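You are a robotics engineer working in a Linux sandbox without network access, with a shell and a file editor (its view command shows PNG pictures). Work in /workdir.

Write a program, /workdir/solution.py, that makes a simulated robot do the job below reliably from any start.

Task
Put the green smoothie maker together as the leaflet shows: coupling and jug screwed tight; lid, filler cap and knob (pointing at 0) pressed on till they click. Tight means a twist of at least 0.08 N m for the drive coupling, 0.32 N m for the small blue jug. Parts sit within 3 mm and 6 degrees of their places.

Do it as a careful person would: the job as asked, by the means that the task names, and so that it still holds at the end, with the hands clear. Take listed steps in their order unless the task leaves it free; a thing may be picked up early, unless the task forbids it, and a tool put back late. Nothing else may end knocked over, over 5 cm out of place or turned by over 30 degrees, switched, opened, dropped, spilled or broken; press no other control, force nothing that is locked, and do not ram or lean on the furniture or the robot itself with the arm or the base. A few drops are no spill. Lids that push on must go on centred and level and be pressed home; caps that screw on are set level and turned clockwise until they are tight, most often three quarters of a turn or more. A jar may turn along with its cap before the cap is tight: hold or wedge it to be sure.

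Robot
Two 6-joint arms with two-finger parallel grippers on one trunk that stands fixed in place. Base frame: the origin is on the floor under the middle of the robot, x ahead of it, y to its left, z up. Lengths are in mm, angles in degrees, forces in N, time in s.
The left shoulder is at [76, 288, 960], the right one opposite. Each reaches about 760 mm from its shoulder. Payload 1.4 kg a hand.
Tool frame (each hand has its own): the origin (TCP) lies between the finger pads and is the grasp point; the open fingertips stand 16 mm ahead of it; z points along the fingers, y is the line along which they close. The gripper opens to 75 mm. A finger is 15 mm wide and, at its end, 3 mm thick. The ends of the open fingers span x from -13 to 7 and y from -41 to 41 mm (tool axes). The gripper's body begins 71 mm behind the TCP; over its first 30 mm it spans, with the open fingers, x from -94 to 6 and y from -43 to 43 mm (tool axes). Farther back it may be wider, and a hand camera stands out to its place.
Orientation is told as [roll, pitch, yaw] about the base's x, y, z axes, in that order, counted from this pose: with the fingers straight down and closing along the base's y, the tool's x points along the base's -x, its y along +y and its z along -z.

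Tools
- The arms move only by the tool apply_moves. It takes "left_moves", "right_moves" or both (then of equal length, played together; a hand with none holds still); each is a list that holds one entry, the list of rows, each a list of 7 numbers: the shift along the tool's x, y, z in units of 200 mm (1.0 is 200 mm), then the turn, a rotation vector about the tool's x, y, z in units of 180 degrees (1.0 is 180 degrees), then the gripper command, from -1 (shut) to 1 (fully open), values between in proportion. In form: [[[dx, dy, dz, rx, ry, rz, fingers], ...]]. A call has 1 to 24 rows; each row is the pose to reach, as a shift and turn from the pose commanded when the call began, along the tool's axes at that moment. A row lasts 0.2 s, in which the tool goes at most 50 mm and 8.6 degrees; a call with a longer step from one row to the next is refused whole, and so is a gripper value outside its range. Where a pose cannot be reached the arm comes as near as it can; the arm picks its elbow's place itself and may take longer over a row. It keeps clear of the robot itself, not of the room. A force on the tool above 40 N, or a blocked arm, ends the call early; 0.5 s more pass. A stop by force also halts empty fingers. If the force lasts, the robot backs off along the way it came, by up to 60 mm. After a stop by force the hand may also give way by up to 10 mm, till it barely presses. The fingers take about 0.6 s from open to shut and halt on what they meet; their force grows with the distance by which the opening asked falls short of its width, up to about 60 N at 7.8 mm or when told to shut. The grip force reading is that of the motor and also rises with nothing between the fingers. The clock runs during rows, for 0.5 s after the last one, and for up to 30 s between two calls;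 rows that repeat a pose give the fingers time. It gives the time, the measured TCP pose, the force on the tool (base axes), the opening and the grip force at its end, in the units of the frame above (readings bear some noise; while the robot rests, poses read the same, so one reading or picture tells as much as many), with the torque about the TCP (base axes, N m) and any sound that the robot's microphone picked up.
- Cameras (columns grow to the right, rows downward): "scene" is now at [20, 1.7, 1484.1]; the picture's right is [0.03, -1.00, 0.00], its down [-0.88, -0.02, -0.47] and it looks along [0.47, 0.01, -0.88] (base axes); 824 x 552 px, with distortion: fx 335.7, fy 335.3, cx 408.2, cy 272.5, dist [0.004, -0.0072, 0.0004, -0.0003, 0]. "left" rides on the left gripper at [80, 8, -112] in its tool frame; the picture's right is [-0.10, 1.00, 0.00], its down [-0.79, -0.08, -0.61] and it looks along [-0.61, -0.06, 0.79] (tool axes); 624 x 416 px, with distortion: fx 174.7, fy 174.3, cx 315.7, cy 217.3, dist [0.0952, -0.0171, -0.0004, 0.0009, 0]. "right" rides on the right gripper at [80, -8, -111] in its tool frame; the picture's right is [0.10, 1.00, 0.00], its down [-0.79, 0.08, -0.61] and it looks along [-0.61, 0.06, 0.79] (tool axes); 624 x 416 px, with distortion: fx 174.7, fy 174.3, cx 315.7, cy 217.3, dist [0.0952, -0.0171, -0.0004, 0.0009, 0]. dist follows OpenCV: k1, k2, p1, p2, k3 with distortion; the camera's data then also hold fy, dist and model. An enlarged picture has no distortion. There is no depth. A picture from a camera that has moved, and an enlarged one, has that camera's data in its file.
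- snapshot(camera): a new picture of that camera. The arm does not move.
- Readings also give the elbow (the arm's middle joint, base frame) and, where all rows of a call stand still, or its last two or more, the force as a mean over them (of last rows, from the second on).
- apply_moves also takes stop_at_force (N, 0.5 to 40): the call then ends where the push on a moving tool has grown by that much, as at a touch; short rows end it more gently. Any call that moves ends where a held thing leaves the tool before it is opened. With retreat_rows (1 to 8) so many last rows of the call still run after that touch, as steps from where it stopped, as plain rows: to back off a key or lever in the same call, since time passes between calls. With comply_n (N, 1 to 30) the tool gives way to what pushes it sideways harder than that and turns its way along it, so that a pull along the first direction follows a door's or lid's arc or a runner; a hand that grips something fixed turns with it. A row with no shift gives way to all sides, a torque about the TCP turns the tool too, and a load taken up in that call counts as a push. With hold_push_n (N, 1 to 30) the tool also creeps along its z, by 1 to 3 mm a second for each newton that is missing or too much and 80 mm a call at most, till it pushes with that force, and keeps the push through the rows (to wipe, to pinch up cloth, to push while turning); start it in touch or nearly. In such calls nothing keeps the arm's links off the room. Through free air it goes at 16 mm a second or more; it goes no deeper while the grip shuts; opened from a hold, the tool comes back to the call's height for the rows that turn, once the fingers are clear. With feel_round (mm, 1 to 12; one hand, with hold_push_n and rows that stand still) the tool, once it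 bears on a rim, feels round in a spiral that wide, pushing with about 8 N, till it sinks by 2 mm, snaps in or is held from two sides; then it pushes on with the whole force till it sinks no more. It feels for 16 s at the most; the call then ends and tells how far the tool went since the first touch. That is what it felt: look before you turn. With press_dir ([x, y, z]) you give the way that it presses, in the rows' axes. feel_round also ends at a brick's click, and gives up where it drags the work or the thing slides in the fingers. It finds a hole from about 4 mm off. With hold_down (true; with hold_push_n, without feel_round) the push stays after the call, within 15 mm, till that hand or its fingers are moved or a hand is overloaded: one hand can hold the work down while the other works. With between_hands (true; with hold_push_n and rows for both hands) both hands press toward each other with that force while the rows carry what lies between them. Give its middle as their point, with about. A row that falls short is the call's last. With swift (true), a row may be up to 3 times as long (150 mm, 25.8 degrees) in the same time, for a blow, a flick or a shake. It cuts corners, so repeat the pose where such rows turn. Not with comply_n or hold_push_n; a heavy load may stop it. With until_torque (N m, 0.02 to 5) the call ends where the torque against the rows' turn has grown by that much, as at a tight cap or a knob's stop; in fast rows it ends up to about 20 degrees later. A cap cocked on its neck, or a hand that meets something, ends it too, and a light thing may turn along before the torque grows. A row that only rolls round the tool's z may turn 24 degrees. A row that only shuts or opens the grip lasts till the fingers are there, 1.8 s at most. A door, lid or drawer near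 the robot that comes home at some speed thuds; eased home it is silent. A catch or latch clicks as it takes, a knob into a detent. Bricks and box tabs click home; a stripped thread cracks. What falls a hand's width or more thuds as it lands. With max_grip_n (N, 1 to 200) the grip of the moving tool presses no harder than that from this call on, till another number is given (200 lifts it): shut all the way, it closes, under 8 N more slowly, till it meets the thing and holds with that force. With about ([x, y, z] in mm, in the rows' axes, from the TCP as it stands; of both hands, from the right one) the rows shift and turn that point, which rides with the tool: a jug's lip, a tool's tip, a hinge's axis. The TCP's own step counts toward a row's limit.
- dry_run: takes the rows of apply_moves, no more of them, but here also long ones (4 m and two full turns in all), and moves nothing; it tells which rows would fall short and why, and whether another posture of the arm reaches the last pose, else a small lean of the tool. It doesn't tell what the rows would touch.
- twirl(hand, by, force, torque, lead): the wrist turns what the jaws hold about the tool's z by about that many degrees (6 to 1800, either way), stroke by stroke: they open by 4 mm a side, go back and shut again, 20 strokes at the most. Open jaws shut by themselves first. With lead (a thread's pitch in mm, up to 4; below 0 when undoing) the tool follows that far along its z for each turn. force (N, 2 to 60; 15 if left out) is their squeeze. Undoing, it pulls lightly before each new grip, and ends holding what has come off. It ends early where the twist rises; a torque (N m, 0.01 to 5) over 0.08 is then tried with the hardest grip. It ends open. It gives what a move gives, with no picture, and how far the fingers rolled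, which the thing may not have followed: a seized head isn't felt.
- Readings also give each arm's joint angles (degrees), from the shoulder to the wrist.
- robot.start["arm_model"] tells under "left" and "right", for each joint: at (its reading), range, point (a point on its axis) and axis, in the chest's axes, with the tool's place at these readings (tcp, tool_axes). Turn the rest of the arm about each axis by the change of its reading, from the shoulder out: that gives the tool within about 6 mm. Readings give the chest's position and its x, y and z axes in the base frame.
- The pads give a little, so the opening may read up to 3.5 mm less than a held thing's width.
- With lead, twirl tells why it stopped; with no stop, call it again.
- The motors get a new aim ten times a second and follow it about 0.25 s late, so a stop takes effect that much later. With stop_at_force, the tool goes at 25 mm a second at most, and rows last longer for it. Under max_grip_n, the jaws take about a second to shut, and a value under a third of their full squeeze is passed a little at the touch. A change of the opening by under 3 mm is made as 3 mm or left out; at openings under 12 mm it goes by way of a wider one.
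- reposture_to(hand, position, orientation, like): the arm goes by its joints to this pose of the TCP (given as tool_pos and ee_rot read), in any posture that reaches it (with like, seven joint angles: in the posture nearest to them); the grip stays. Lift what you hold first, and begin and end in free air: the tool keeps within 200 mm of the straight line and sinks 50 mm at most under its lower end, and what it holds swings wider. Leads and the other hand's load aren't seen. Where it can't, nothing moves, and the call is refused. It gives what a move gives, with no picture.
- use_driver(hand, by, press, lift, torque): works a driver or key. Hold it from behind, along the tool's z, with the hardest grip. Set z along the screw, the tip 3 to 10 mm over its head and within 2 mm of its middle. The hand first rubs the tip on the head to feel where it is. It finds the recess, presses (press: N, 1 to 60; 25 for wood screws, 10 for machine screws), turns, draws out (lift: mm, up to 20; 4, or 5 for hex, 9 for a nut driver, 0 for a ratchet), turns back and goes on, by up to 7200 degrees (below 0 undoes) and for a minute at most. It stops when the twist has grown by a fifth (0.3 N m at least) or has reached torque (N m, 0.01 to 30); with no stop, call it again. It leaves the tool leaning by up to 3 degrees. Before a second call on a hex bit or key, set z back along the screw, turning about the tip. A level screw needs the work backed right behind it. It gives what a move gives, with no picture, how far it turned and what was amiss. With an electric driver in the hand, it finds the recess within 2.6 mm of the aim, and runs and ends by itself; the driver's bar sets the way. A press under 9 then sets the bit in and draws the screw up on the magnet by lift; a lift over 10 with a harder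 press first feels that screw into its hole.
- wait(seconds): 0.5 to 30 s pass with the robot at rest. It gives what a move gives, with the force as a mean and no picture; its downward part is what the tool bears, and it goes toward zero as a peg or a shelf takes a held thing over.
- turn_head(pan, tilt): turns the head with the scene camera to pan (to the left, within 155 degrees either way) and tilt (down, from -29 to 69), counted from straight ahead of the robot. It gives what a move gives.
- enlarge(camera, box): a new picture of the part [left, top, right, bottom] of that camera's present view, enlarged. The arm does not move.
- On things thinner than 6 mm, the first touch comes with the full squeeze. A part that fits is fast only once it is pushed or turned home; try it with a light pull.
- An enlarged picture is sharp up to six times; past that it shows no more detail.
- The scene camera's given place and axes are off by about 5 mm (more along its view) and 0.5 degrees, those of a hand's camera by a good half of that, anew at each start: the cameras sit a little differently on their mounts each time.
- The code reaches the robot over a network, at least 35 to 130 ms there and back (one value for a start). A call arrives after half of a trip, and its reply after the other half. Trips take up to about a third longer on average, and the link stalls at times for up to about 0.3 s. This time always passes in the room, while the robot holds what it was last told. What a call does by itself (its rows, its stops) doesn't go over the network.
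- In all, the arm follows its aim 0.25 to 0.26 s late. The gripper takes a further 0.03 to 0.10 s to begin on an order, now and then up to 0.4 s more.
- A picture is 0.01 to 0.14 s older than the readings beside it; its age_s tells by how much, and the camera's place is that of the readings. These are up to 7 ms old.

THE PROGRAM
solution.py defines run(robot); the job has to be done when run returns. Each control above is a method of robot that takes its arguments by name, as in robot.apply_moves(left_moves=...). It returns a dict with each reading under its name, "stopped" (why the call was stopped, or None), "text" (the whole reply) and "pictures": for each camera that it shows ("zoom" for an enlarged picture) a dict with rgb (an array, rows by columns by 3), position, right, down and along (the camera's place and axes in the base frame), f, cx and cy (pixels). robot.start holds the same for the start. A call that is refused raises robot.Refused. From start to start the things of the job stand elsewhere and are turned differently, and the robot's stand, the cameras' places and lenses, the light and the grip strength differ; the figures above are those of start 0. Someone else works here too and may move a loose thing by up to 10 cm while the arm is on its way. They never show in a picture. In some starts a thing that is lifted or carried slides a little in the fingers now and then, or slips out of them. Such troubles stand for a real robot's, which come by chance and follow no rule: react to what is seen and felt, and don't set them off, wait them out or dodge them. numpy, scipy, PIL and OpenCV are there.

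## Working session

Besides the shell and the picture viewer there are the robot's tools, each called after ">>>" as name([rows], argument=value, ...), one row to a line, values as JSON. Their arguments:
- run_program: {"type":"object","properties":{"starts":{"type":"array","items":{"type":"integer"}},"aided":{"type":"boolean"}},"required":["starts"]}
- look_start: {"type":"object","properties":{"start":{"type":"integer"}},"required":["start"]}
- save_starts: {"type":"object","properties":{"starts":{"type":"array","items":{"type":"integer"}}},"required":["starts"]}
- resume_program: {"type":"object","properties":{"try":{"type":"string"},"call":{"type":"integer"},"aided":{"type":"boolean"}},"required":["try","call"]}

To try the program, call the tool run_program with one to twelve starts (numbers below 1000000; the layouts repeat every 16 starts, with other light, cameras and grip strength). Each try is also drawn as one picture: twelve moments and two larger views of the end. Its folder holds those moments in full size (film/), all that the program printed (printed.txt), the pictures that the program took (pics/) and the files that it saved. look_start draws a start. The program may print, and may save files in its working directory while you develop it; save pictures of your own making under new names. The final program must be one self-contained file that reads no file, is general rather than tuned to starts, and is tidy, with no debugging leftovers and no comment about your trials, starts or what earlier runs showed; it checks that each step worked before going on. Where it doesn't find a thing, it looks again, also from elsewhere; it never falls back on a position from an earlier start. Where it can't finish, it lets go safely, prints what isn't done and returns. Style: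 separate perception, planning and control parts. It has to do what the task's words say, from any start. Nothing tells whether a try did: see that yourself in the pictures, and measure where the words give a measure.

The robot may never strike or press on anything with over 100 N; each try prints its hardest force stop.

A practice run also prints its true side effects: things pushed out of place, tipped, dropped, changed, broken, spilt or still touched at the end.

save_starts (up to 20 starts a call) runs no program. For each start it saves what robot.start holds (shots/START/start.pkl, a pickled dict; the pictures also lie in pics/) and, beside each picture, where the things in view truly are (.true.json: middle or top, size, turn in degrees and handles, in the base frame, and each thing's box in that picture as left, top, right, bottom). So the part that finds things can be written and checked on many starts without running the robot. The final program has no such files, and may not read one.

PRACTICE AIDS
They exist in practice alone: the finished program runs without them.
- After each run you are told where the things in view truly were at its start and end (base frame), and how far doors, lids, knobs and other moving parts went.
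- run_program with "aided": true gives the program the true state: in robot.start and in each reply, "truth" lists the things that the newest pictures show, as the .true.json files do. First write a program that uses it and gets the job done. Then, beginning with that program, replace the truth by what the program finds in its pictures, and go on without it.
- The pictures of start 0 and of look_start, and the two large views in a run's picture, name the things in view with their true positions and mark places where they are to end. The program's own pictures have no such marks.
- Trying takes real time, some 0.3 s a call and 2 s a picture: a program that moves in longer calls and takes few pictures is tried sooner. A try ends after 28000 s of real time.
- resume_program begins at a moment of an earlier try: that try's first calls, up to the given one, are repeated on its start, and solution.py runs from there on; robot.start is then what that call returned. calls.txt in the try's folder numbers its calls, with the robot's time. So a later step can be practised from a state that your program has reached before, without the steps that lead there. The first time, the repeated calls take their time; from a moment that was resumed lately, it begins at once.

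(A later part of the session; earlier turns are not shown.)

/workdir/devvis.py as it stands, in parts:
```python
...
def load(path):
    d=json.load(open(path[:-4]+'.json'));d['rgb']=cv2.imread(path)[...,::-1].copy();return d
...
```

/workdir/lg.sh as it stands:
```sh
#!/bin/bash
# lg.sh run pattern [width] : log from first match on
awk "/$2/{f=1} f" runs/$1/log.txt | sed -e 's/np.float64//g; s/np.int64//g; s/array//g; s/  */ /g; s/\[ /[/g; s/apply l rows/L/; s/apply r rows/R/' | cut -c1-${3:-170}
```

```bash
cd /workdir && cat src/c_fit.py src/d_calib.py
```

```text
# =============================================================================
# Perception: pictures and model fitting
# =============================================================================


def camera_pose(picture):
    axes = np.array([picture["right"], picture["down"], picture["along"]]).T
    return Pose(picture["position"], Rotation.from_matrix(axes).as_matrix())


class View:
    """A picture without distortion and the pose of the camera that took it."""

    def __init__(self, picture, pose=None):
        self.f = float(picture["f"])
        self.centre = np.array([picture["cx"], picture["cy"]], float)
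        self.rgb = np.ascontiguousarray(picture["rgb"])
        if picture.get("dist") is not None:
            lens = np.array([[self.f, 0, self.centre[0]], [0, picture["fy"], self.centre[1]], [0, 0, 1]])
            ideal = np.array([[self.f, 0, self.centre[0]], [0, self.f, self.centre[1]], [0, 0, 1]])
            self.rgb = cv2.undistort(self.rgb, lens, np.array(picture["dist"], float), None, ideal)
        self.pose = pose or camera_pose(picture)
        self.size = np.array(self.rgb.shape[1::-1])
        self._tone = None
        self._grain = {}

    def project(self, points):
        q = self.pose.inv @ points
        return q[..., :2] / np.maximum(q[..., 2:], 1e-3) * self.f + self.centre

    def ray(self, pixels):
        flat = (np.asarray(pixels, float) - self.centre) / self.f
        return unit(np.concatenate([flat, np.ones(flat.shape[:-1] + (1,))], axis=-1) @ self.pose.R.T)

    def on_level(self, pixels, z):
        ray = self.ray(pixels)
        return self.pose.p + ray * (z - self.pose.p[2]) / np.minimum(ray[..., 2:], -1e-3)

    def scale(self, point):
        """Pixels per millimetre at a point."""
        return self.f / max((self.pose.inv @ point)[2], 10.0)

    def shows(self, pixels, border=2):
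        return np.all((pixels > border) & (pixels < self.size - 1 - border), axis=-1)

    @property
    def tone(self):
        """Brightness and two colour differences, on a scale that evens out the exposure."""
        if self._tone is None:
            level = np.log(cv2.GaussianBlur(self.rgb.astype(np.float32), (0, 0), 0.9) + 25)
            mix = np.array([[0.3, 0.5, 0.2], [1.0, -1.0, 0.0], [0.4, 0.4, -0.8]], np.float32)
            self._tone = level @ mix.T
        return self._tone

    def grain(self, shrink):
        """The direction of the edges as a double-angle field, in a picture so many times smaller."""
        if shrink not in self._grain:
            tone = cv2.GaussianBlur(self.tone, (0, 0), 0.5 * shrink)[::shrink, ::shrink]
            gx, gy = (cv2.Sobel(tone, cv2.CV_32F, *d) / 8 for d in ((1, 0), (0, 1)))
            power = (gx * gx + gy * gy).sum(axis=2) + 0.012 ** 2
            field = np.dstack([(gx * gx - gy * gy).sum(axis=2), (2 * gx * gy).sum(axis=2)]) / power[..., None]
            self._grain[shrink] = cv2.GaussianBlur(field, (0, 0), 0.7)
        return self._grain[shrink]


def sample(image, pixels):
    flat = np.asarray(pixels, np.float32).reshape(len(pixels), -1, 2)
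    values = cv2.remap(image, flat, None, cv2.INTER_LINEAR, borderMode=cv2.BORDER_REPLICATE)
    return values.reshape(np.shape(pixels)[:-1] + image.shape[2:])


def hidden(points, eye, solids, grow):
    """Which points are hidden from the eye by any of the (solid, pose) pairs, grown by so many mm."""
    steps = np.concatenate([np.arange(1.0, 20), np.arange(20, 130, 2.5)])
    path = points[:, None] + unit(eye - points)[:, None] * steps[:, None]
    covered = np.zeros(len(points), bool)
    for solid, pose in solids:
        covered |= solid.contains(pose.inv @ path, grow).any(axis=1)
    return covered


def visible_edges(view, shape, pose, others=(), marks=False):
    points, tangents = shape.edges(pose.inv @ view.pose.p, marks)
    near = view.shows(view.project(pose @ points), -100)
    points, tangents = points[near], tangents[near]
    keep = ~(hidden(pose @ points, view.pose.p, [(shape, pose)], -0.6) | hidden(pose @ points, view.pose.p, others, 0.6))
    return points[keep], tangents[keep]


def edge_pixels(view, pose, points, tangents):
    pixels = view.project(pose @ points)
    along = unit(view.project(pose @ (points + 0.1 * tangents)) - pixels)
    return pixels, along[:, ::-1] * [1, -1]


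def double_angle(normals):
    return np.stack([normals[:, 0] ** 2 - normals[:, 1] ** 2, 2 * normals[:, 0] * normals[:, 1]], axis=1)


def best_yaw(view, shape, pose, turns, others, doubt=0.1):
    """The pose turned about its axis by that one of turns which fits the shape's marks best; wide turns meet doubt."""
    shrink = int(np.clip(round(0.5 * view.scale(pose.p)), 1, 4))
    scores = []
    for turn in turns:
        turned = pose @ upright((0, 0, 0), turn)
        pixels, normals = edge_pixels(view, turned, *visible_edges(view, shape, turned, others, marks=True))
        agreement = np.sum(sample(view.grain(shrink), pixels / shrink) * double_angle(normals), axis=1) if len(pixels) else []
        scores.append(np.sum(agreement * view.shows(pixels)) / (len(pixels) + 10) - doubt * (abs(turn) > 15))
    return pose @ upright((0, 0, 0), turns[np.argmax(scores)])


def pointer_yaw(view, pose):
    """The knob's pose, turned to where its top is reddest."""
    turns = np.arange(0, 360, 2)
    spokes = circle(1.0, len(turns))[:, None] * np.arange(5.0, 15)[:, None] + SHAPES["knob"].height * UP
    redness = gaussian_filter1d(sample(view.tone, view.project(pose @ spokes))[..., 1].mean(axis=1), 3, mode="wrap")
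    return pose @ upright((0, 0, 0), turns[redness.argmax()] * (redness.max() > np.median(redness) + 0.08))


def match_template(view, pixels, normals, reach, shrink):
    """The best shift (pixels, within reach) of a set of edges over the picture, and its score."""
    field = view.grain(shrink)
    span = int(np.ceil(reach / shrink))
    cells = np.round(pixels / shrink).astype(int)
    low, high = cells.min(axis=0), cells.max(axis=0)
    template = np.zeros((high[1] - low[1] + 1, high[0] - low[0] + 1, 2), np.float32)
    np.add.at(template, (cells[:, 1] - low[1], cells[:, 0] - low[0]), double_angle(normals) / len(pixels))
    size = tuple(int(v) for v in high - low + 1 + 2 * span)
    move = np.float32([[1, 0, span - low[0]], [0, 1, span - low[1]]])
    scores = cv2.matchTemplate(cv2.warpAffine(field, move, size), template, cv2.TM_CCORR)
    _, best, _, where = cv2.minMaxLoc(scores)
    return (np.array(where) - span) * shrink, best


def search(view, shape, guesses, reach, others=(), level=False):
    """Slides each guessed pose over the picture by up to reach mm; gives (score, pose), best first.

    With level, the pose keeps its height; otherwise it keeps its distance from the camera.
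    """
    found = []
    for pose in guesses:
        points, tangents = visible_edges(view, shape, pose, others)
        if len(points) < 12:
            continue
        middle = pose @ points.mean(axis=0)
        scale = view.scale(middle)
        pixels, normals = edge_pixels(view, pose, points, tangents)
        shrink = int(np.clip(round(scale * max(0.7, shape.radius / 45)), 1, 6))
        shift, score = match_template(view, pixels, normals, min(reach * scale, 400), shrink)
        pixel = view.project(middle) + shift
        if level:
            moved = view.on_level(pixel, middle[2])
        else:
            ray = view.ray(pixel)
            moved = view.pose.p + ray * (view.f / scale) / (ray @ view.pose.R[:, 2])
        found.append((score, pose.shifted(moved - middle)))
    return sorted(found, key=lambda item: -item[0])


def nearest_edges(view, pixels, normals, spread):
    """For each model edge: the offset (pixels) to the likeliest picture edge, and its weight."""
    reach = int(np.ceil(2.5 * spread)) + 2
    offsets = np.arange(-reach, reach + 1.0)
    along = normals[:, ::-1] * [-1, 1]
    grid = (pixels[:, None, None] + offsets[:, None, None] * normals[:, None, None]
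            + np.array([-2.0, 0.0, 2.0])[:, None] * along[:, None, None])
    profile = sample(view.tone, grid).mean(axis=2)
    slope = np.linalg.norm(profile[:, 2:] - profile[:, :-2], axis=2) / 2
    plain = slope * np.exp(profile[:, 1:-1, 0])
    left, middle, right = plain[:, :-2], plain[:, 1:-1], plain[:, 2:]
    position = offsets[2:-2] + np.clip(0.5 * (left - right) / np.minimum(left - 2 * middle + right, -1e-9), -0.5, 0.5)
    slope = slope[:, 1:-1]
    strength = np.where((middle >= left) & (middle > right), slope ** 2 / (slope ** 2 + 0.02 ** 2), 0)
    merit = strength * slope ** 0.3 * np.exp(-0.5 * (position / (1.5 * spread)) ** 2)
    rows, best = np.arange(len(pixels)), merit.argmax(axis=1)
    return position[rows, best], strength[rows, best] * view.shows(pixels, 3)


class Fit:
    """A fitted pose, the share of the model's edges that the picture bears out, and its information."""

    def __init__(self, pose, quality, count, information):
        self.pose, self.quality, self.count, self.information = pose, quality, count, information


def refine(view, shape, pose, others=(), prior=None, slack=(20, 20, 20, 4, 4, 10), start=1.5):
    """Fits a pose to the picture's edges, starting within about `start` mm of them.

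    The pose is drawn toward the prior with the given slack (mm and degrees, in the prior's axes).
    """
    prior = prior or pose
    axes = np.kron(np.eye(2), prior.R)
    stiffness = axes @ np.diag(1 / np.array(slack, float) ** 2) @ axes.T
    scale = view.scale(pose.p)
    floor = max(0.8, 0.2 * scale)
    information = np.zeros((6, 6))
    for turn, spread in enumerate(np.geomspace(max(start * scale, 1.5 * floor), floor, 9)):
        if turn % 3 == 0:
            points, tangents = visible_edges(view, shape, pose, others)
        if len(points) < 12:
            return Fit(pose, 0.0, 0, information)
        pixels, normals = edge_pixels(view, pose, points, tangents)
        offset, strength = nearest_edges(view, pixels, normals, min(spread, 25))
        local = view.pose.inv @ (pose @ points)
        depth = np.maximum(local[:, 2:], 10)
        toward = np.hstack([normals, -np.sum(normals * local[:, :2] / depth, axis=1, keepdims=True)])
        toward = (view.f / depth * toward) @ view.pose.R.T
        jacobian = np.hstack([toward, np.radians(np.cross(points @ pose.R.T, toward))])
        away = np.concatenate([pose.p - prior.p, rot_vector(pose.R @ prior.R.T)])
        step = np.zeros(6)
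        for _ in range(3):
            weight = strength / (1 + ((offset - jacobian @ step) / spread) ** 2) ** 2 / (3 * spread) ** 2
            information = jacobian.T @ (weight[:, None] * jacobian)
            step = np.linalg.solve(information + stiffness, jacobian.T @ (weight * offset) - stiffness @ away)
        pose = Pose(pose.p + step[:3], rot(step[3:]) @ pose.R)
    inside = view.shows(pixels, 3)
    close = np.abs(offset - jacobian @ step) < 1.6 * floor
    quality = np.sum(close * np.minimum(1, 2.5 * strength)) / max(inside.sum(), 0.6 * len(inside))
    return Fit(pose, quality, int(inside.sum()), information)



def settle_fit(view, shape, pose, others, slack, sweep):
    """Refines a rough pose, trying the yaws within sweep on the way."""
    rough = refine(view, shape, pose, others, slack=slack, start=1.5 + shape.radius / 25).pose
    if sweep:
        turns = np.arange(-sweep, sweep + 1, 1.5 if sweep < 20 else 3)
        rough = pointer_yaw(view, rough) if shape is SHAPES["knob"] else best_yaw(view, shape, rough, turns, others)
        pose = pose @ upright((0, 0, 0), wrap(rough.yaw - pose.yaw))
    return refine(view, shape, rough, others, prior=pose, slack=slack, start=1.2)


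def locate(view, shape, guesses, reach, others=(), slack=(20, 20, 2, 1, 1, 15), level=True, sweep=0, enough=0.85):
    """The best fit that a search round the guessed poses leads to."""
    best = Fit(guesses[0], 0.0, 0, np.zeros((6, 6)))
    for _, pose in search(view, shape, guesses, reach, others, level)[:4]:
        best = max(best, settle_fit(view, shape, pose, others, slack, sweep), key=lambda fit: fit.quality)
        if best.quality > enough:
            break
    return best


def variants(view, pose, middle, depth, tilt, yaw=0):
    """The pose, nearer and farther along the line of sight, tipped to and from the camera, and turned."""
    point = pose @ middle
    ahead = unit(point - view.pose.p)
    return [pose.turned(a * unit(np.cross(ahead, UP)) + b * UP, point).shifted(d * ahead)
            for d in np.linspace(-depth, depth, 1 + 2 * int(np.ceil(depth / 10))) for a in sorted({-tilt, 0, tilt}) for b in sorted({-yaw, 0, yaw})]


def leanings(pose, middle, tilt):
    """The pose, tipped to all sides."""
    return [pose.turned(tilt * heading(a), pose @ middle) for a in range(0, 360, 45)]


# =============================================================================
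# Perception: where a hand and its camera truly are
# =============================================================================


class Calibration:
    """An arm's joint offsets and camera mount, from what its camera saw of its fingers and of the base.

    The values are six joint offsets, a turn of the mount and a rise of the whole arm.
    """

    PRIOR = np.array([1.5] * 3 + [3.0] * 3 + [0.3] * 3 + [2.0])
    LANDMARK_PRIOR = np.array([25.0, 25.0, 8.0])
    NOISE = np.array([0.6] * 3 + [0.25] * 3)

    def __init__(self, side, mount):
        self.side, self.mount = side, mount
        self.values = np.zeros(10)
        self.linkage = Linkage(side)
        self.middle = self.linkage.inverse(Pose([420, 260 * side, 850], tool_axes(0, 0)))
        self.sightings = []
        self.landmarks = []

    @property
    def offsets(self):
        return self.values[:6]

    def _linkage(self, values):
        """The true linkage: in the middle of its reach the offsets turn the tool but hardly shift it."""
        linkage = Linkage(self.side)
        linkage.root += linkage.forward(self.middle).p - linkage.forward(self.middle + values[:6]).p + values[9] * UP
        return linkage

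    def _camera(self, joints, linkage, values):
        return linkage.forward(joints + values[:6]) @ Pose(R=rot(values[6:9])) @ self.mount

    def tool(self, joints):
        return self.linkage.forward(joints + self.offsets)

    def camera(self, joints):
        return self._camera(joints, self.linkage, self.values)

    def fit_mount(self, view, opening):
        """Corrects the camera's place on the hand by the fingertips; tells whether they were clear to see."""
        tool = view.pose @ self.mount.inv
        fit = locate(view, finger_outlines(opening), variants(view, tool, (0, 0, 0), 6, 0), 14,
                     slack=(5, 5, 5, 0.3, 0.3, 0.3), level=False)
        if fit.quality > 0.85:
            self.mount = fit.pose.inv @ view.pose
        return fit.quality > 0.85

    def add_landmark(self, expected):
        """Begins a series of sightings of the base, which stands near that pose."""
        self.landmarks.append([upright([*expected.p[:2], TABLE], expected.yaw), np.zeros(3)])

    def landmark(self, index=-1, shift=None):
        expected, known = self.landmarks[index]
        x, y, yaw = known if shift is None else shift
        return upright(expected.p + [x, y, 0], expected.yaw + yaw)

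    def note(self, view, fit):
        """Adds a sighting of the last landmark; the one that then fits worst is dropped if it is far off."""
        spread = np.linalg.inv(fit.information + 1e-4 * np.eye(6)) + np.diag(self.NOISE ** 2)
        self.sightings.append((len(self.landmarks) - 1, view.joints, view.pose.inv @ fit.pose,
                               np.linalg.inv(np.linalg.cholesky(spread))))
        misfits = self._solve()
        if len(misfits) > 2 and misfits.max() > 4.5:
            del self.sightings[misfits.argmax()]
            self._solve()

    def _solve(self):
        def residuals(values):
            shifts, linkage = values[10:].reshape(-1, 3), self._linkage(values)
            parts = [values[:10] / self.PRIOR, (shifts / self.LANDMARK_PRIOR).ravel()]
            for index, joints, seen, whiten in self.sightings:
                pose, place = self._camera(joints, linkage, values) @ seen, self.landmark(index, shifts[index])
                misfit = whiten @ np.concatenate([pose.p - place.p, rot_vector(pose.R @ place.R.T)])
                parts.append(misfit / (1 + misfit @ misfit / 9) ** 0.25)
            return np.concatenate(parts)

        start = np.concatenate([self.values] + [shift for _, shift in self.landmarks])
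        result = least_squares(residuals, start, ftol=1e-4)
        self.values = result.x[:10]
        self.linkage = self._linkage(self.values)
        for landmark, shift in zip(self.landmarks, result.x[10:].reshape(-1, 3)):
            landmark[1] = shift
        misfits = np.linalg.norm(result.fun[len(start):].reshape(-1, 6), axis=1)
        log('cal', self.values, fp(self.landmark()), misfits)  # dev
        return misfits


# =============================================================================
# Perception: keeping track of the things
# =============================================================================


def extent(name):
    """Spheres (x, y, z, radius) that hold what is to be seen of a thing."""
    shape = SHAPES[name]
    special = {"base": [(0, 0, 98, 55), (96, 0, 25, 58)], "foot": [(0, 0, 14, 47)],
               "jug": [(0, 0, 135, 62), (0, 0, 20, 46), (85, 0, 100, 35)]}
    return special.get(name, [(0, 0, shape.height / 2, 1.15 * shape.radius)])


class Scene:
    """Where the things stand, which of them are mounted on the base and fastened there, and where one sits in a hand."""

    SURE = 0.62

    def __init__(self):
        self.things = {"table": Pose(), "mounting plate": Pose()}
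        self.mounted = ["base"]
        self.fastened = set()
        self.held = {}
        self.places, self.sides = [], {}
        self.worktop = None

    def around(self, *leaving_out):
        return {name: pose for name, pose in self.things.items() if name not in leaving_out and name not in self.held}

    def seat(self, name, turn=0.0):
        return self.things[SEATS[name].host] @ SEATS[name].pose @ upright((0, 0, 0), turn)

    def shape(self, name, whole):
        """A thing's shape; the whole base takes in what is mounted on it."""
        if name != "base" or not whole or len(self.mounted) == 1:
            return SHAPES[name]
        return Stack([(SHAPES[other], self.things[name].inv @ self.things[other]) for other in self.mounted])

    def update(self, name, pose):
        """Notes a thing's pose; what is mounted moves along."""
        old = self.things.get(name)
        if name in self.mounted and old:
            change = pose @ old.inv if name == "base" else Pose(pose.p - old.p)
            self.things.update({other: change @ self.things[other] for other in self.mounted})
        self.things[name] = pose

    def discover(self, name, pose):
        """Notes a thing that was seen from afar, standing on the worktop."""
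        self.update(name, upright([*pose.p[:2], level_of(name)], pose.yaw))
        self.places.append(pose.p)
        self.sides[name] = np.sign(pose.p[1])

    def on_worktop(self, name):
        return self.things[name].p[2] < TRAY + 20

    def lose(self, name):
        """Notes that a loose part is not where it was thought to be."""
        if name not in self.mounted:
            del self.things[name]

    def unmount(self, name, found):
        """Notes that a part is not on its seat but at that pose as seen from there, or at an unknown place."""
        self.mounted.remove(name)
        del self.things[name]
        if found:
            self.things[name] = self.seat(name) @ found

    def dropped(self, name, pose):
        """Notes that a part has left the fingers at that pose: it lies below, on its host or on the worktop."""
        seat = self.seat(name)
        over_host = np.linalg.norm((pose.p - seat.p)[:2]) < 25 and pose.p[2] > seat.p[2] - 5
        self.things[name] = upright([*pose.p[:2], min(seat.p[2] + 4, pose.p[2]) if over_host else level_of(name)], pose.yaw)

    def screens(self, arm, name):
        """What may hide a thing from a hand's camera."""
        near = [(SHAPES[other], pose) for other, pose in self.around(name).items()
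                if other in SHAPES and other != "jug" and np.linalg.norm((pose.p - arm.pose.p)[:2]) < 170]
        held = [(SHAPES[other], arm.pose @ pose) for other, pose in self.held.items() if other != name]
        return [(Fingers(arm.width + 2 * (arm.opening == 0)), arm.pose), *near, *held]

    def expected(self, arm, name):
        return arm.pose @ self.held[name] if name in self.held else self.things[name]

    def sight(self, arm, name, *spheres, reach=8.0, tilt=1.5):
        """Fits a thing in the hand's picture, within reach (mm) and tilt of where it is thought to be."""
        shape, spheres = SHAPES[name], np.array(spheres or extent(name), float)
        view = arm.look(self.expected(arm, name) @ spheres[:, :3], spheres[:, 3] + reach)
        guess, others = self.expected(arm, name), self.screens(arm, name)
        slack = (4 + reach / 2,) * 3 + (tilt, tilt, 8)
        sweep = {"base": (0, 15), "knob": (15, 15), "foot": (15, 90), "jug": (15, 180)}.get(name, (0, 0))[reach > 22]

        def merit(fit):
            return fit.quality - 0.08 * np.linalg.norm((fit.pose.p - guess.p) * [1, 1, 2]) / max(reach, 10)

        guesses = variants(view, guess, spheres[0, :3], min(reach, 20), 4 * (tilt > 2) * max(1, tilt / 5), 8 * (sweep > 0))
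        if tilt > 2 and name in ("jug", "ring"):
            guesses += leanings(guess, spheres[0, :3], 4 if name == "jug" else 12)
        fit = settle_fit(view, shape, guess, others, slack, sweep)
        for tries, span, level in (([guess], reach, name not in self.held and tilt < 5), (guesses, reach + 8, False)):
            if merit(fit) < (0.83 if reach > 8 or tries is not guesses else 0.7):
                fit = max(fit, locate(view, shape, tries, span, others, slack, level, sweep), key=merit)
        show(view, [(shape, fit.pose)], '%s %.2f' % (name, fit.quality), others)  # dev
        log('held' if name in self.held else 'look', name, fp(fit.pose), 'q %.2f' % fit.quality, fit.count, 'moved', fit.pose.p - guess.p, 'true', arm.robot.tinfo(name))  # dev
        return view, fit

    def credible(self, arm, name, fit, reach):
        """Whether a fit is good, within reach of where the thing was and, if that stands, at its level."""
        expected = self.expected(arm, name)
        level = level_of(name) if name not in self.held and self.on_worktop(name) else expected.p[2]
        return fit.quality >= self.SURE and fit.pose.gap(expected)[0] < reach and abs(fit.pose.p[2] - level) < 14

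    def inspect(self, arm, name, *spheres, reach=8.0, tilt=1.5):
        """Finds a thing anew, standing or in the hand, and gives its pose; a doubtful sighting is taken again."""
        _, fit = self.sight(arm, name, *spheres, reach=reach, tilt=tilt)
        if not self.credible(arm, name, fit, reach):
            arm.rest()
            _, fit = self.sight(arm, name, *spheres, reach=reach + 6, tilt=2 * tilt)
        if not self.credible(arm, name, fit, 2 * reach + 12):
            raise Trouble(f"the {name} is not where it was")
        if name in self.held:
            self.held[name] = arm.pose.inv @ fit.pose
        else:
            self.update(name, fit.pose)
        return fit.pose
```

```bash
cd /workdir && cat exp9.py && python3 -c "
import pickle
d=pickle.load(open('runs/029_start112/exp.pkl','rb'))
print(len(d))
for x in d[:3]: print(x)
import collections,re
c=collections.Counter(re.sub(r'[-\d.]+','N',x[4])[:400] for x in d)
for k,v in c.most_common(): print(v,k)
"
```

```text
def run(robot):
    import re
    out = []
    for name, side in (('left', 1), ('right', -1)):
        A = Arm(robot, name); P = Planner(A.calibration)
        A.move(Pose([300, 300 * side, 1000], tool_axes(0, 0)))
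        for place in ((175, 155), (195, 140), (215, 120)):
            for lean in range(-55, 60, 10):
                for yaw in range(-180, 180, 15):
                    pose = GRIPS['knob'].pose(upright((*place, 744)), yaw, lean)
                    if min(P.margin(pose), P.margin(pose.raised(30))) < 1 or clearance(placed(HAND_BODY, [pose]), {'mounting plate': Pose()})[0] < 0: continue
                    js = np.linspace(A.linkage.inverse(A.command), A.linkage.inverse(pose.raised(30).shifted([60, 0, 60])), 8)[1:]
                    rows = [A.command.inv @ p for p in [A.linkage.forward(j) for j in js] + [pose.raised(30), pose]]
                    try:
                        t = robot.dry_run(**{name + '_moves': [[[*map(float, s.p / 200), *map(float, rot_vector(s.R) / 180), 0.2] for s in rows]]})['text']
                    except robot.Refused as e: t = 'refused ' + str(e)
                    out.append((side, place, lean, yaw, t))
    pickle.dump(out, open('exp.pkl', 'wb')); print(len(out))
448
(1, (175, 155), -55, -75, 'left hand would fall short: row 5, 6, 7, 8, 9 (row 5: joint 4 at its end (1 is at the shoulder); short by 7.0 mm and 3.0 degrees; no clear posture reaches the last pose from here)')
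(1, (175, 155), -55, -60, 'left hand would fall short: row 4, 5, 6, 7, 8, 9 (row 4: joint 4 at its end (1 is at the shoulder); short by 7.0 mm and 3.0 degrees; no clear posture reaches the last pose from here; it does with the tool turned by [-9.0, 15.0, 25.0] degrees about the base axes)')
(1, (175, 155), -55, -45, 'left hand would fall short: row 4, 5, 6, 7, 8, 9 (row 4: joint 4 at its end (1 is at the shoulder); short by 23.0 mm and 7.0 degrees; no clear posture reaches the last pose from here; it does with the tool turned by [-6.0, 6.0, 12.0] degrees about the base axes)')
133 every row is in reach
93 left hand would fall short: row N, N (row N: the arm would meet the robot's body; short by N mm and N degrees; no clear posture reaches the last pose from here; it does with the tool turned by [N, N, N] degrees about the base axes)
45 left hand would fall short: row N, N (row N: the arm would meet the robot's body; short by N mm and N degrees; no clear posture reaches the last pose from here)
42 right hand would fall short: row N, N (row N: the arm would meet the robot's body; short by N mm and N degrees; no clear posture reaches the last pose from here; it does with the tool turned by [N, N, N] degrees about the base axes)
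16 left hand would fall short: row N (row N: the arm would meet the robot's body; short by N mm and N degrees; no clear posture reaches the last pose from here; it does with the tool turned by [N, N, N] degrees about the base axes)
16 right hand would fall short: row N (row N: the arm would meet the robot's body; short by N mm and N degrees; no clear posture reaches the last pose from here; it does with the tool turned by [N, N, N] degrees about the base axes)
9 right hand would fall short: row N, N, N, N (row N: joint N at its end (N is at the shoulder); short by N mm and N degrees; another posture of the arm reaches the last pose)
9 right hand would fall short: row N, N, N (row N: the arm would meet the other arm; short by N mm and N degrees; no clear posture reaches the last pose from here; it does with the tool turned by [N, N, N] degrees about the base axes)
8 right hand would fall short: row N, N (row N: the arm would meet the robot's body; short by N mm and N degrees; no clear posture reaches the last pose from here)
7 right hand would fall short: row N, N, N, N, N (row N: joint N at its end (N is at the shoulder); short by N mm and N degrees; no clear posture reaches the last pose from here; it does with the tool turned by [N, N, N] degrees about the base axes)
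5 left hand would fall short: row N, N, N, N, N, N (row N: joint N at its end (N is at the shoulder); short by N mm and N degrees; another posture of the arm reaches the last pose)
5 left hand would fall short: row N, N (row N: the arm would meet the robot's body; short by N mm and N degrees; another posture of the arm reaches the last pose)
4 left hand would fall short: row N, N, N, N, N, N (row N: joint N at its end (N is at the shoulder); short by N mm and N degrees; no clear posture reaches the last pose from here; it does with the tool turned by [N, N, N] degrees about the base axes)
4 left hand would fall short: row N, N, N, N (row N: joint N at its end (N is at the shoulder); short by N mm and N degrees; another posture of the arm reaches the last pose)
4 left hand would fall short: row N (row N: the arm would meet the robot's body; short by N mm and N degrees; another posture of the arm reaches the last pose)
4 right hand would fall short: row N, N, N, N, N (row N: joint N at its end (N is at the shoulder); short by N mm and N degrees; another posture of the arm reaches the last pose)
4 right hand would fall short: row N (row N: the arm would meet the robot's body; short by N mm and N degrees; another posture of the arm reaches the last pose)
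4 right hand would fall short: row N, N, N (row N: the arm would meet the other arm; short by N mm and N degrees; no clear posture reaches the last pose from here)
3 left hand would fall short: row N, N (row N: joint N at its end (N is at the shoulder); short by N mm and N degrees; another posture of the arm reaches the last pose)
3 left hand would fall short: row N, N, N (row N: joint N at its end (N is at the shoulder); short by N mm and N degrees; another posture of the arm reaches the last pose)
3 left hand would fall short: row N, N, N, N, N (row N: joint N at its end (N is at the shoulder); short by N mm and N degrees; another posture of the arm reaches the last pose)
3 right hand would fall short: row N, N (row N: the arm would meet the robot's body; short by N mm and N degrees; another posture of the arm reaches the last pose)
3 right hand would fall short: row N (row N: joint N at its end (N is at the shoulder); short by N mm and N degrees; another posture of the arm reaches the last pose)
2 right hand would fall short: row N, N, N, N, N, N (row N: joint N at its end (N is at the shoulder); short by N mm and N degrees; another posture of the arm reaches the last pose)
2 right hand would fall short: row N, N, N, N (row N: joint N at its end (N is at the shoulder); short by N mm and N degrees; no clear posture reaches the last pose from here)
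2 right hand would fall short: row N, N, N, N, N (row N: joint N at its end (N is at the shoulder); short by N mm and N degrees; no clear posture reaches the last pose from here)
2 right hand would fall short: row N, N, N (row N: joint N at its end (N is at the shoulder); short by N mm and N degrees; another posture of the arm reaches the last pose)
1 left hand would fall short: row N, N, N, N, N (row N: joint N at its end (N is at the shoulder); short by N mm and N degrees; no clear posture reaches the last pose from here)
1 left hand would fall short: row N, N, N (row N: joint N at its end (N is at the shoulder); short by N mm and N degrees; no clear posture reaches the last pose from here; it does with the tool turned by [N, N, N] degrees about the base axes)
1 left hand would fall short: row N, N, N, N (row N: joint N at its end (N is at the shoulder); short by N mm and N degrees; no clear posture reaches the last pose from here)
1 left hand would fall short: row N, N, N, N, N, N, N (row N: joint N at its end (N is at the shoulder); short by N mm and N degrees; another posture of the arm reaches the last pose)
1 left hand would fall short: row N, N, N, N (row N: joint N at its end (N is at the shoulder); short by N mm and N degrees; no clear posture reaches the last pose from here; it does with the tool turned by [N, N, N] degrees about the base axes)
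1 left hand would fall short: row N, N, N (row N: joint N at its end (N is at the shoulder); short by N mm and N degrees; no clear posture reaches the last pose from here)
1 left hand would fall short: row N, N (row N: joint N at its end (N is at the shoulder); short by N mm and N degrees; no clear posture reaches the last pose from here)
1 right hand would fall short: row N (row N: the arm would meet the other arm; short by N mm and N degrees; another posture of the arm reaches the last pose)
1 right hand would fall short: row N, N, N, N, N, N, N (row N: joint N at its end (N is at the shoulder); short by N mm and N degrees; no clear posture reaches the last pose from here; it does with the tool turned by [N, N, N] degrees about the base axes)
1 right hand would fall short: row N, N, N, N, N, N, N, N (row N: joint N at its end (N is at the shoulder); short by N mm and N degrees; no clear posture reaches the last pose from here)
1 right hand would fall short: row N, N, N, N, N, N (row N: joint N at its end (N is at the shoulder); short by N mm and N degrees; no clear posture reaches the last pose from here; it does with the tool turned by [N, N, N] degrees about the base axes)
1 right hand would fall short: row N, N, N, N, N, N, N (row N: joint N at its end (N is at the shoulder); short by N mm and N degrees; another posture of the arm reaches the last pose)
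1 right hand would fall short: row N, N (row N: joint N at its end (N is at the shoulder); short by N mm and N degrees; no clear posture reaches the last pose from here; it does with the tool turned by [N, N, N] degrees about the base axes)
```

```bash
cd /workdir && ./lg.sh 028_start121 "^(TROUBLE|DONE|plan|stroke|examine|find (base|knob))" 200 | head -60
```

```text
find base [524. -69.] [545.1 -64.5 730.2] yaw 4.9 tilt 0.6 q 0.96 true base [546.6 -72.1 740. ] yaw 5.0 tilt 0
find jug [653. -396.] [608.5 -361.4 732.6] yaw -75.5 tilt 0.6 q 0.86 true jug [611.8 -368.1 744. ] yaw -76.0 tilt 0
find lid [485. -270.] [491.8 -271.5 735.2] yaw -0.0 tilt 0.9 q 0.92 true lid [497. -280. 744.] yaw -76.0 tilt 0
find cap [503. -432.] [500.7 -431. 741.3] yaw -1.5 tilt 0.1 q 0.69 true cap [512. -444. 744.] yaw -76.0 tilt 0
find ring [548. 129.] [547.3 127. 749.3] yaw -0.1 tilt 0.4 q 0.96 true ring [552. 120. 752.] yaw -96.0 tilt 0
find foot [167. 471.] [160.2 526.9 743.9] yaw -98.3 tilt 0.1 q 0.00 true foot [598. 254. 744.] yaw -40.0 tilt 0
find foot [164. -441.] [207.6 -394.7 744.1] yaw -19.6 tilt 0.1 q 0.00 true foot [598. 254. 744.] yaw -40.0 tilt 0
find foot [584. 255.] [595.8 261. 740.2] yaw -40.2 tilt 0.3 q 0.91 true foot [598. 254. 744.] yaw -40.0 tilt 0
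find coupling [833. 231.] [834.2 227.7 744.1] yaw -0.0 tilt 0.2 q 0.68 true coupling [457. 130. 744.] yaw -96.0 tilt 0
find coupling [446. 138.] [451.5 137.4 743.9] yaw 0.0 tilt 0.1 q 0.89 true coupling [457. 130. 744.] yaw -96.0 tilt 0
find knob [455. 333.] [451.7 326.4 743.5] yaw 55.0 tilt 0.1 q 0.91 true knob [455. 320. 744.] yaw 55.0 tilt 0
 #17 t14.6 R 18 p[480.4 -94. 937.2] F[-1.6 0. -1.1] T[0.0, 0.02, 0.0] w75.0/0 
look base [548.4 -74.7 736.2] yaw 3.8 tilt 0.5 q 0.91 481 moved [3.3 -10.1 -3.8] true base [546.6 -72.1 740. ] yaw 5.0 tilt 0
cal [0.1 0.3 -0.3 -0.6 0.1 -0.1 -0. 0.1 -0. 1.1] [548.9 -72. 740. ] yaw 4.1 tilt 0.0 [0.4]
 #20 t18.1 R 10 p[441.8 -124.2 952.3] F[-1.9 -0.9 -1.3] T[0.04, -0.04, 0.04] w75.0/0 
look base [549.1 -75.8 738.7] yaw 4.2 tilt 0.7 q 0.91 559 moved [0.2 -3.8 -1.3] true base [546.6 -72.1 740. ] yaw 5.0 tilt 0
cal [0.1 -0.2 0.9 -1.3 1.1 -1.4 -0. -0. -0. 2.2] [548.2 -71.3 740. ] yaw 5.7 tilt 0.0 [1. 1.1]
 #22 t21.5 R 12 p[532.7 -109.2 919.5] F[-0.2 0.5 0.3] T[0.0, 0.02, -0.04] w75.0/0 
 #24 t22.4 R 1 p[532.7 -109.3 919.4] F[0.6 0.2 0.7] T[-0.03, 0.02, -0.04] w75.0/0 
 #26 t23.2 R 1 p[532.7 -109.3 919.4] F[0.1 -0.1 0.5] T[-0.03, 0.0, -0.02] w75.0/0 
 #28 t24.1 R 1 p[532.7 -109.4 919.3] F[-0.3 0.6 0.5] T[-0.01, 0.01, -0.01] w75.0/0 
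look base [548.5 -69.8 741.2] yaw 5.8 tilt 0.4 q 0.95 652 moved [0.3 1.4 1.2] true base [546.6 -72.1 740. ] yaw 5.0 tilt 0
cal [0.1 0.7 0.6 -1.9 1. -1.4 -0.2 0. -0. 1.9] [548.6 -69.8 740. ] yaw 5.8 tilt 0.0 [1. 1.6 1. ]
 #29 t29.5 R 23 p[510.9 -59.8 919.4] F[-0.7 -0.3 0.1] T[0.01, -0.01, -0.03] w75.0/0 
look base [548.8 -69.1 739.8] yaw 5.5 tilt 0.1 q 0.94 465 moved [0.2 0.7 -0.2] true base [546.6 -72.1 740. ] yaw 5.0 tilt 0
cal [0.1 0.7 0.5 -1.7 1. -1.5 -0.2 -0.1 -0. 2. ] [548.6 -69.8 740. ] yaw 5.8 tilt 0.0 [1. 1.6 1.2 0.7]
 #31 t33.6 R 16 p[550.1 -71.4 918.4] F[2. 1.3 1. ] T[-0.02, 0.05, -0.07] w75.0/0 
 #33 t34.4 R 1 p[550.3 -71.6 918.2] F[0.9 0.6 0.7] T[-0.01, 0.0, 0.0] w75.0/0 
 #35 t35.3 R 1 p[550.3 -71.7 918.2] F[1.3 1.2 0.7] T[-0.05, 0.02, -0.03] w75.0/0 
 #37 t36.1 R 1 p[550.2 -71.8 918.2] F[0.8 0.5 -0.5] T[-0.01, 0.01, -0.03] w75.0/0 
look base [548.1 -69.8 742.8] yaw 5.5 tilt 0.3 q 0.89 448 moved [-0.5 -0. 2.8] true base [546.6 -72.1 740. ] yaw 5.0 tilt 0
cal [0.1 0.4 0.3 -1.1 1. -1.5 -0.2 -0.1 -0. 1.7] [548. -70.3 740. ] yaw 5.8 tilt 0.0 [1. 2.1 1.3 0.8 2.8]
 #38 t42.4 R 17 p[514.6 -44.2 893.6] F[-4.1 -1.9 -1.2] T[0.01, -0.03, 0.0] w31.7/0 
look base [547.8 -70. 739.4] yaw 6.0 tilt 0.2 q 0.92 474 moved [-0.2 0.3 -0.6] true base [546.6 -72.1 740. ] yaw 5.0 tilt 0
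 #40 t43.9 R 1 p[518.6 -41.3 864.1] F[-3.5 -2.2 -0.7] T[-0.02, -0.03, 0.0] w31.7/0 
 #42 t44.8 R 1 p[518.3 -41.2 863.9] F[-1.8 -1.9 -1.6] T[-0.02, -0.03, 0.04] w31.7/0 
look base [547.1 -69.9 740. ] yaw 5.9 tilt 0.3 q 0.93 408 moved [-0.8 0.1 0.5] true base [546.6 -72.1 740. ] yaw 5.0 tilt 0
 #44 t46.1 R 2 p[520.3 -40.9 855.6] F[4.5 2.3 0.4] T[-0.01, 0.02, -0.02] w31.7/0 
 #45 t47.0 R 1 p[521.1 -42. 852.2] F[-5. -2.4 -0.8] T[0.02, -0.03, 0.01] w31.7/0 
 #46 t47.8 R 1 p[520.8 -40.8 850.5] F[2.9 0.1 2.3] T[-0.06, 0.03, -0.01] w31.7/0 
 #47 t48.6 R 1 p[520.8 -40.9 850.4] F[1.5 0.5 1.9] T[-0.01, -0.03, 0.01] w31.7/0 
 #48 t49.3 R 1 p[520.1 -41.5 850.2] F[-2.4 -1.2 1.1] T[0.02, -0.07, 0.01] w31.7/0 
 #49 t50.1 R 1 p[520. -41.2 850.4] F[-3.1 -1.5 -0.9] T[0.02, 0.0, -0.01] w31.7/0 
reach base [0.3 -0.2 0.7]
 #50 t51.1 apply {'max_grip_n': 200} r rows 1 p[520.6 -42.1 850.5] F[-1.5 0.1 0.1] T[0.04, -0.05, -0.22] w9.2/60 
look base [546.7 -70. 740.6] yaw 6.1 tilt 0.3 q 0.90 356 moved [-0.3 -0.1 0.6] true base [546.6 -72.1 740. ] yaw 5.0 tilt 0
 #52 t54.3 R 12 p[397.9 -15.9 851.7] F[9. -1.4 2.6] T[-0.07, 0.06, 0.15] w9.0/59 
 #53 t55.2 R 2 p[404.4 -17.2 850.8] F[0.4 -0.8 -0.6] T[0.02, 0.14, 0.2] w9.0/59 
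 #54 t56.2 R 1 p[402.4 -17.9 850.8] F[-0.3 -0.4 -0.6] T[0.0, -0.06, 0.0] w32.0/0 
 #55 t57.4 R 3 p[402. -17.3 872. ] F[0. -0.6 -1.3] T[0.0, 0.0, -0.01] w32.0/0 
 #56 t60.4 R 12 p[410.3 -85.3 915.9] F[1.8 1.4 0.5] T[-0.02, -0.01, -0.01] w74.8/0 
 #58 t61.2 R 1 p[410.4 -85.4 915.8] F[1.5 0.1 -0.8] T[0.01, -0.04, -0.01] w74.8/0 
look base [433.1 -44.8 740.3] yaw 8.2 tilt 0.1 q 0.95 655 moved [11.2 -0.6 -0.2] true base [431.8 -45.3 740. ] yaw 7.0 tilt 0
cal [0.2 0.3 0.4 -1.1 1. -1.5 -0.2 -0.1 -0. 1.6] [432.7 -44.9 740. ] yaw 8.3 tilt 0.0 [1.1 2.3 1.3 0.8 2.7 0.5]
 #60 t67.2 R 23 p[393.6 -41.5 917.6] F[0.2 -0.9 -1.1] T[0.0, 0.02, 0.0] w74.8/0 
look base [432.5 -44.2 740.6] yaw 8.2 tilt 0.2 q 0.97 442 moved [-0.2 0.7 0.6] true base [431.8 -45.3 740. ] yaw 7.0 tilt 0
cal [0.2 0.2 0.5 -1. 1. -1.5 -0.2 -0.1 -0. 1.6] [432.7 -44.8 740. ] yaw 8.3 tilt 0.0 [1.2 2.3 1.5 0.9 2.5 0.5 0.8]
 #62 t72.2 R 20 p[226. -428.8 1000.1] F[1.3 -0.1 0.6] T[0.0, -0.02, -0.01] w74.8/0 
 #63 t76.8 L 20 p[381.2 1.4 938.4] F[-1.5 0.9 -0.9] T[0.01, 0.01, -0.01] w75.0/0 
look base [435. -27.7 727.3] yaw 7.0 tilt 3.5 q 0.95 618 moved [2.2 17.1 -12.7] true base [431.8 -45.3 740. ] yaw 7.0 tilt 0
```

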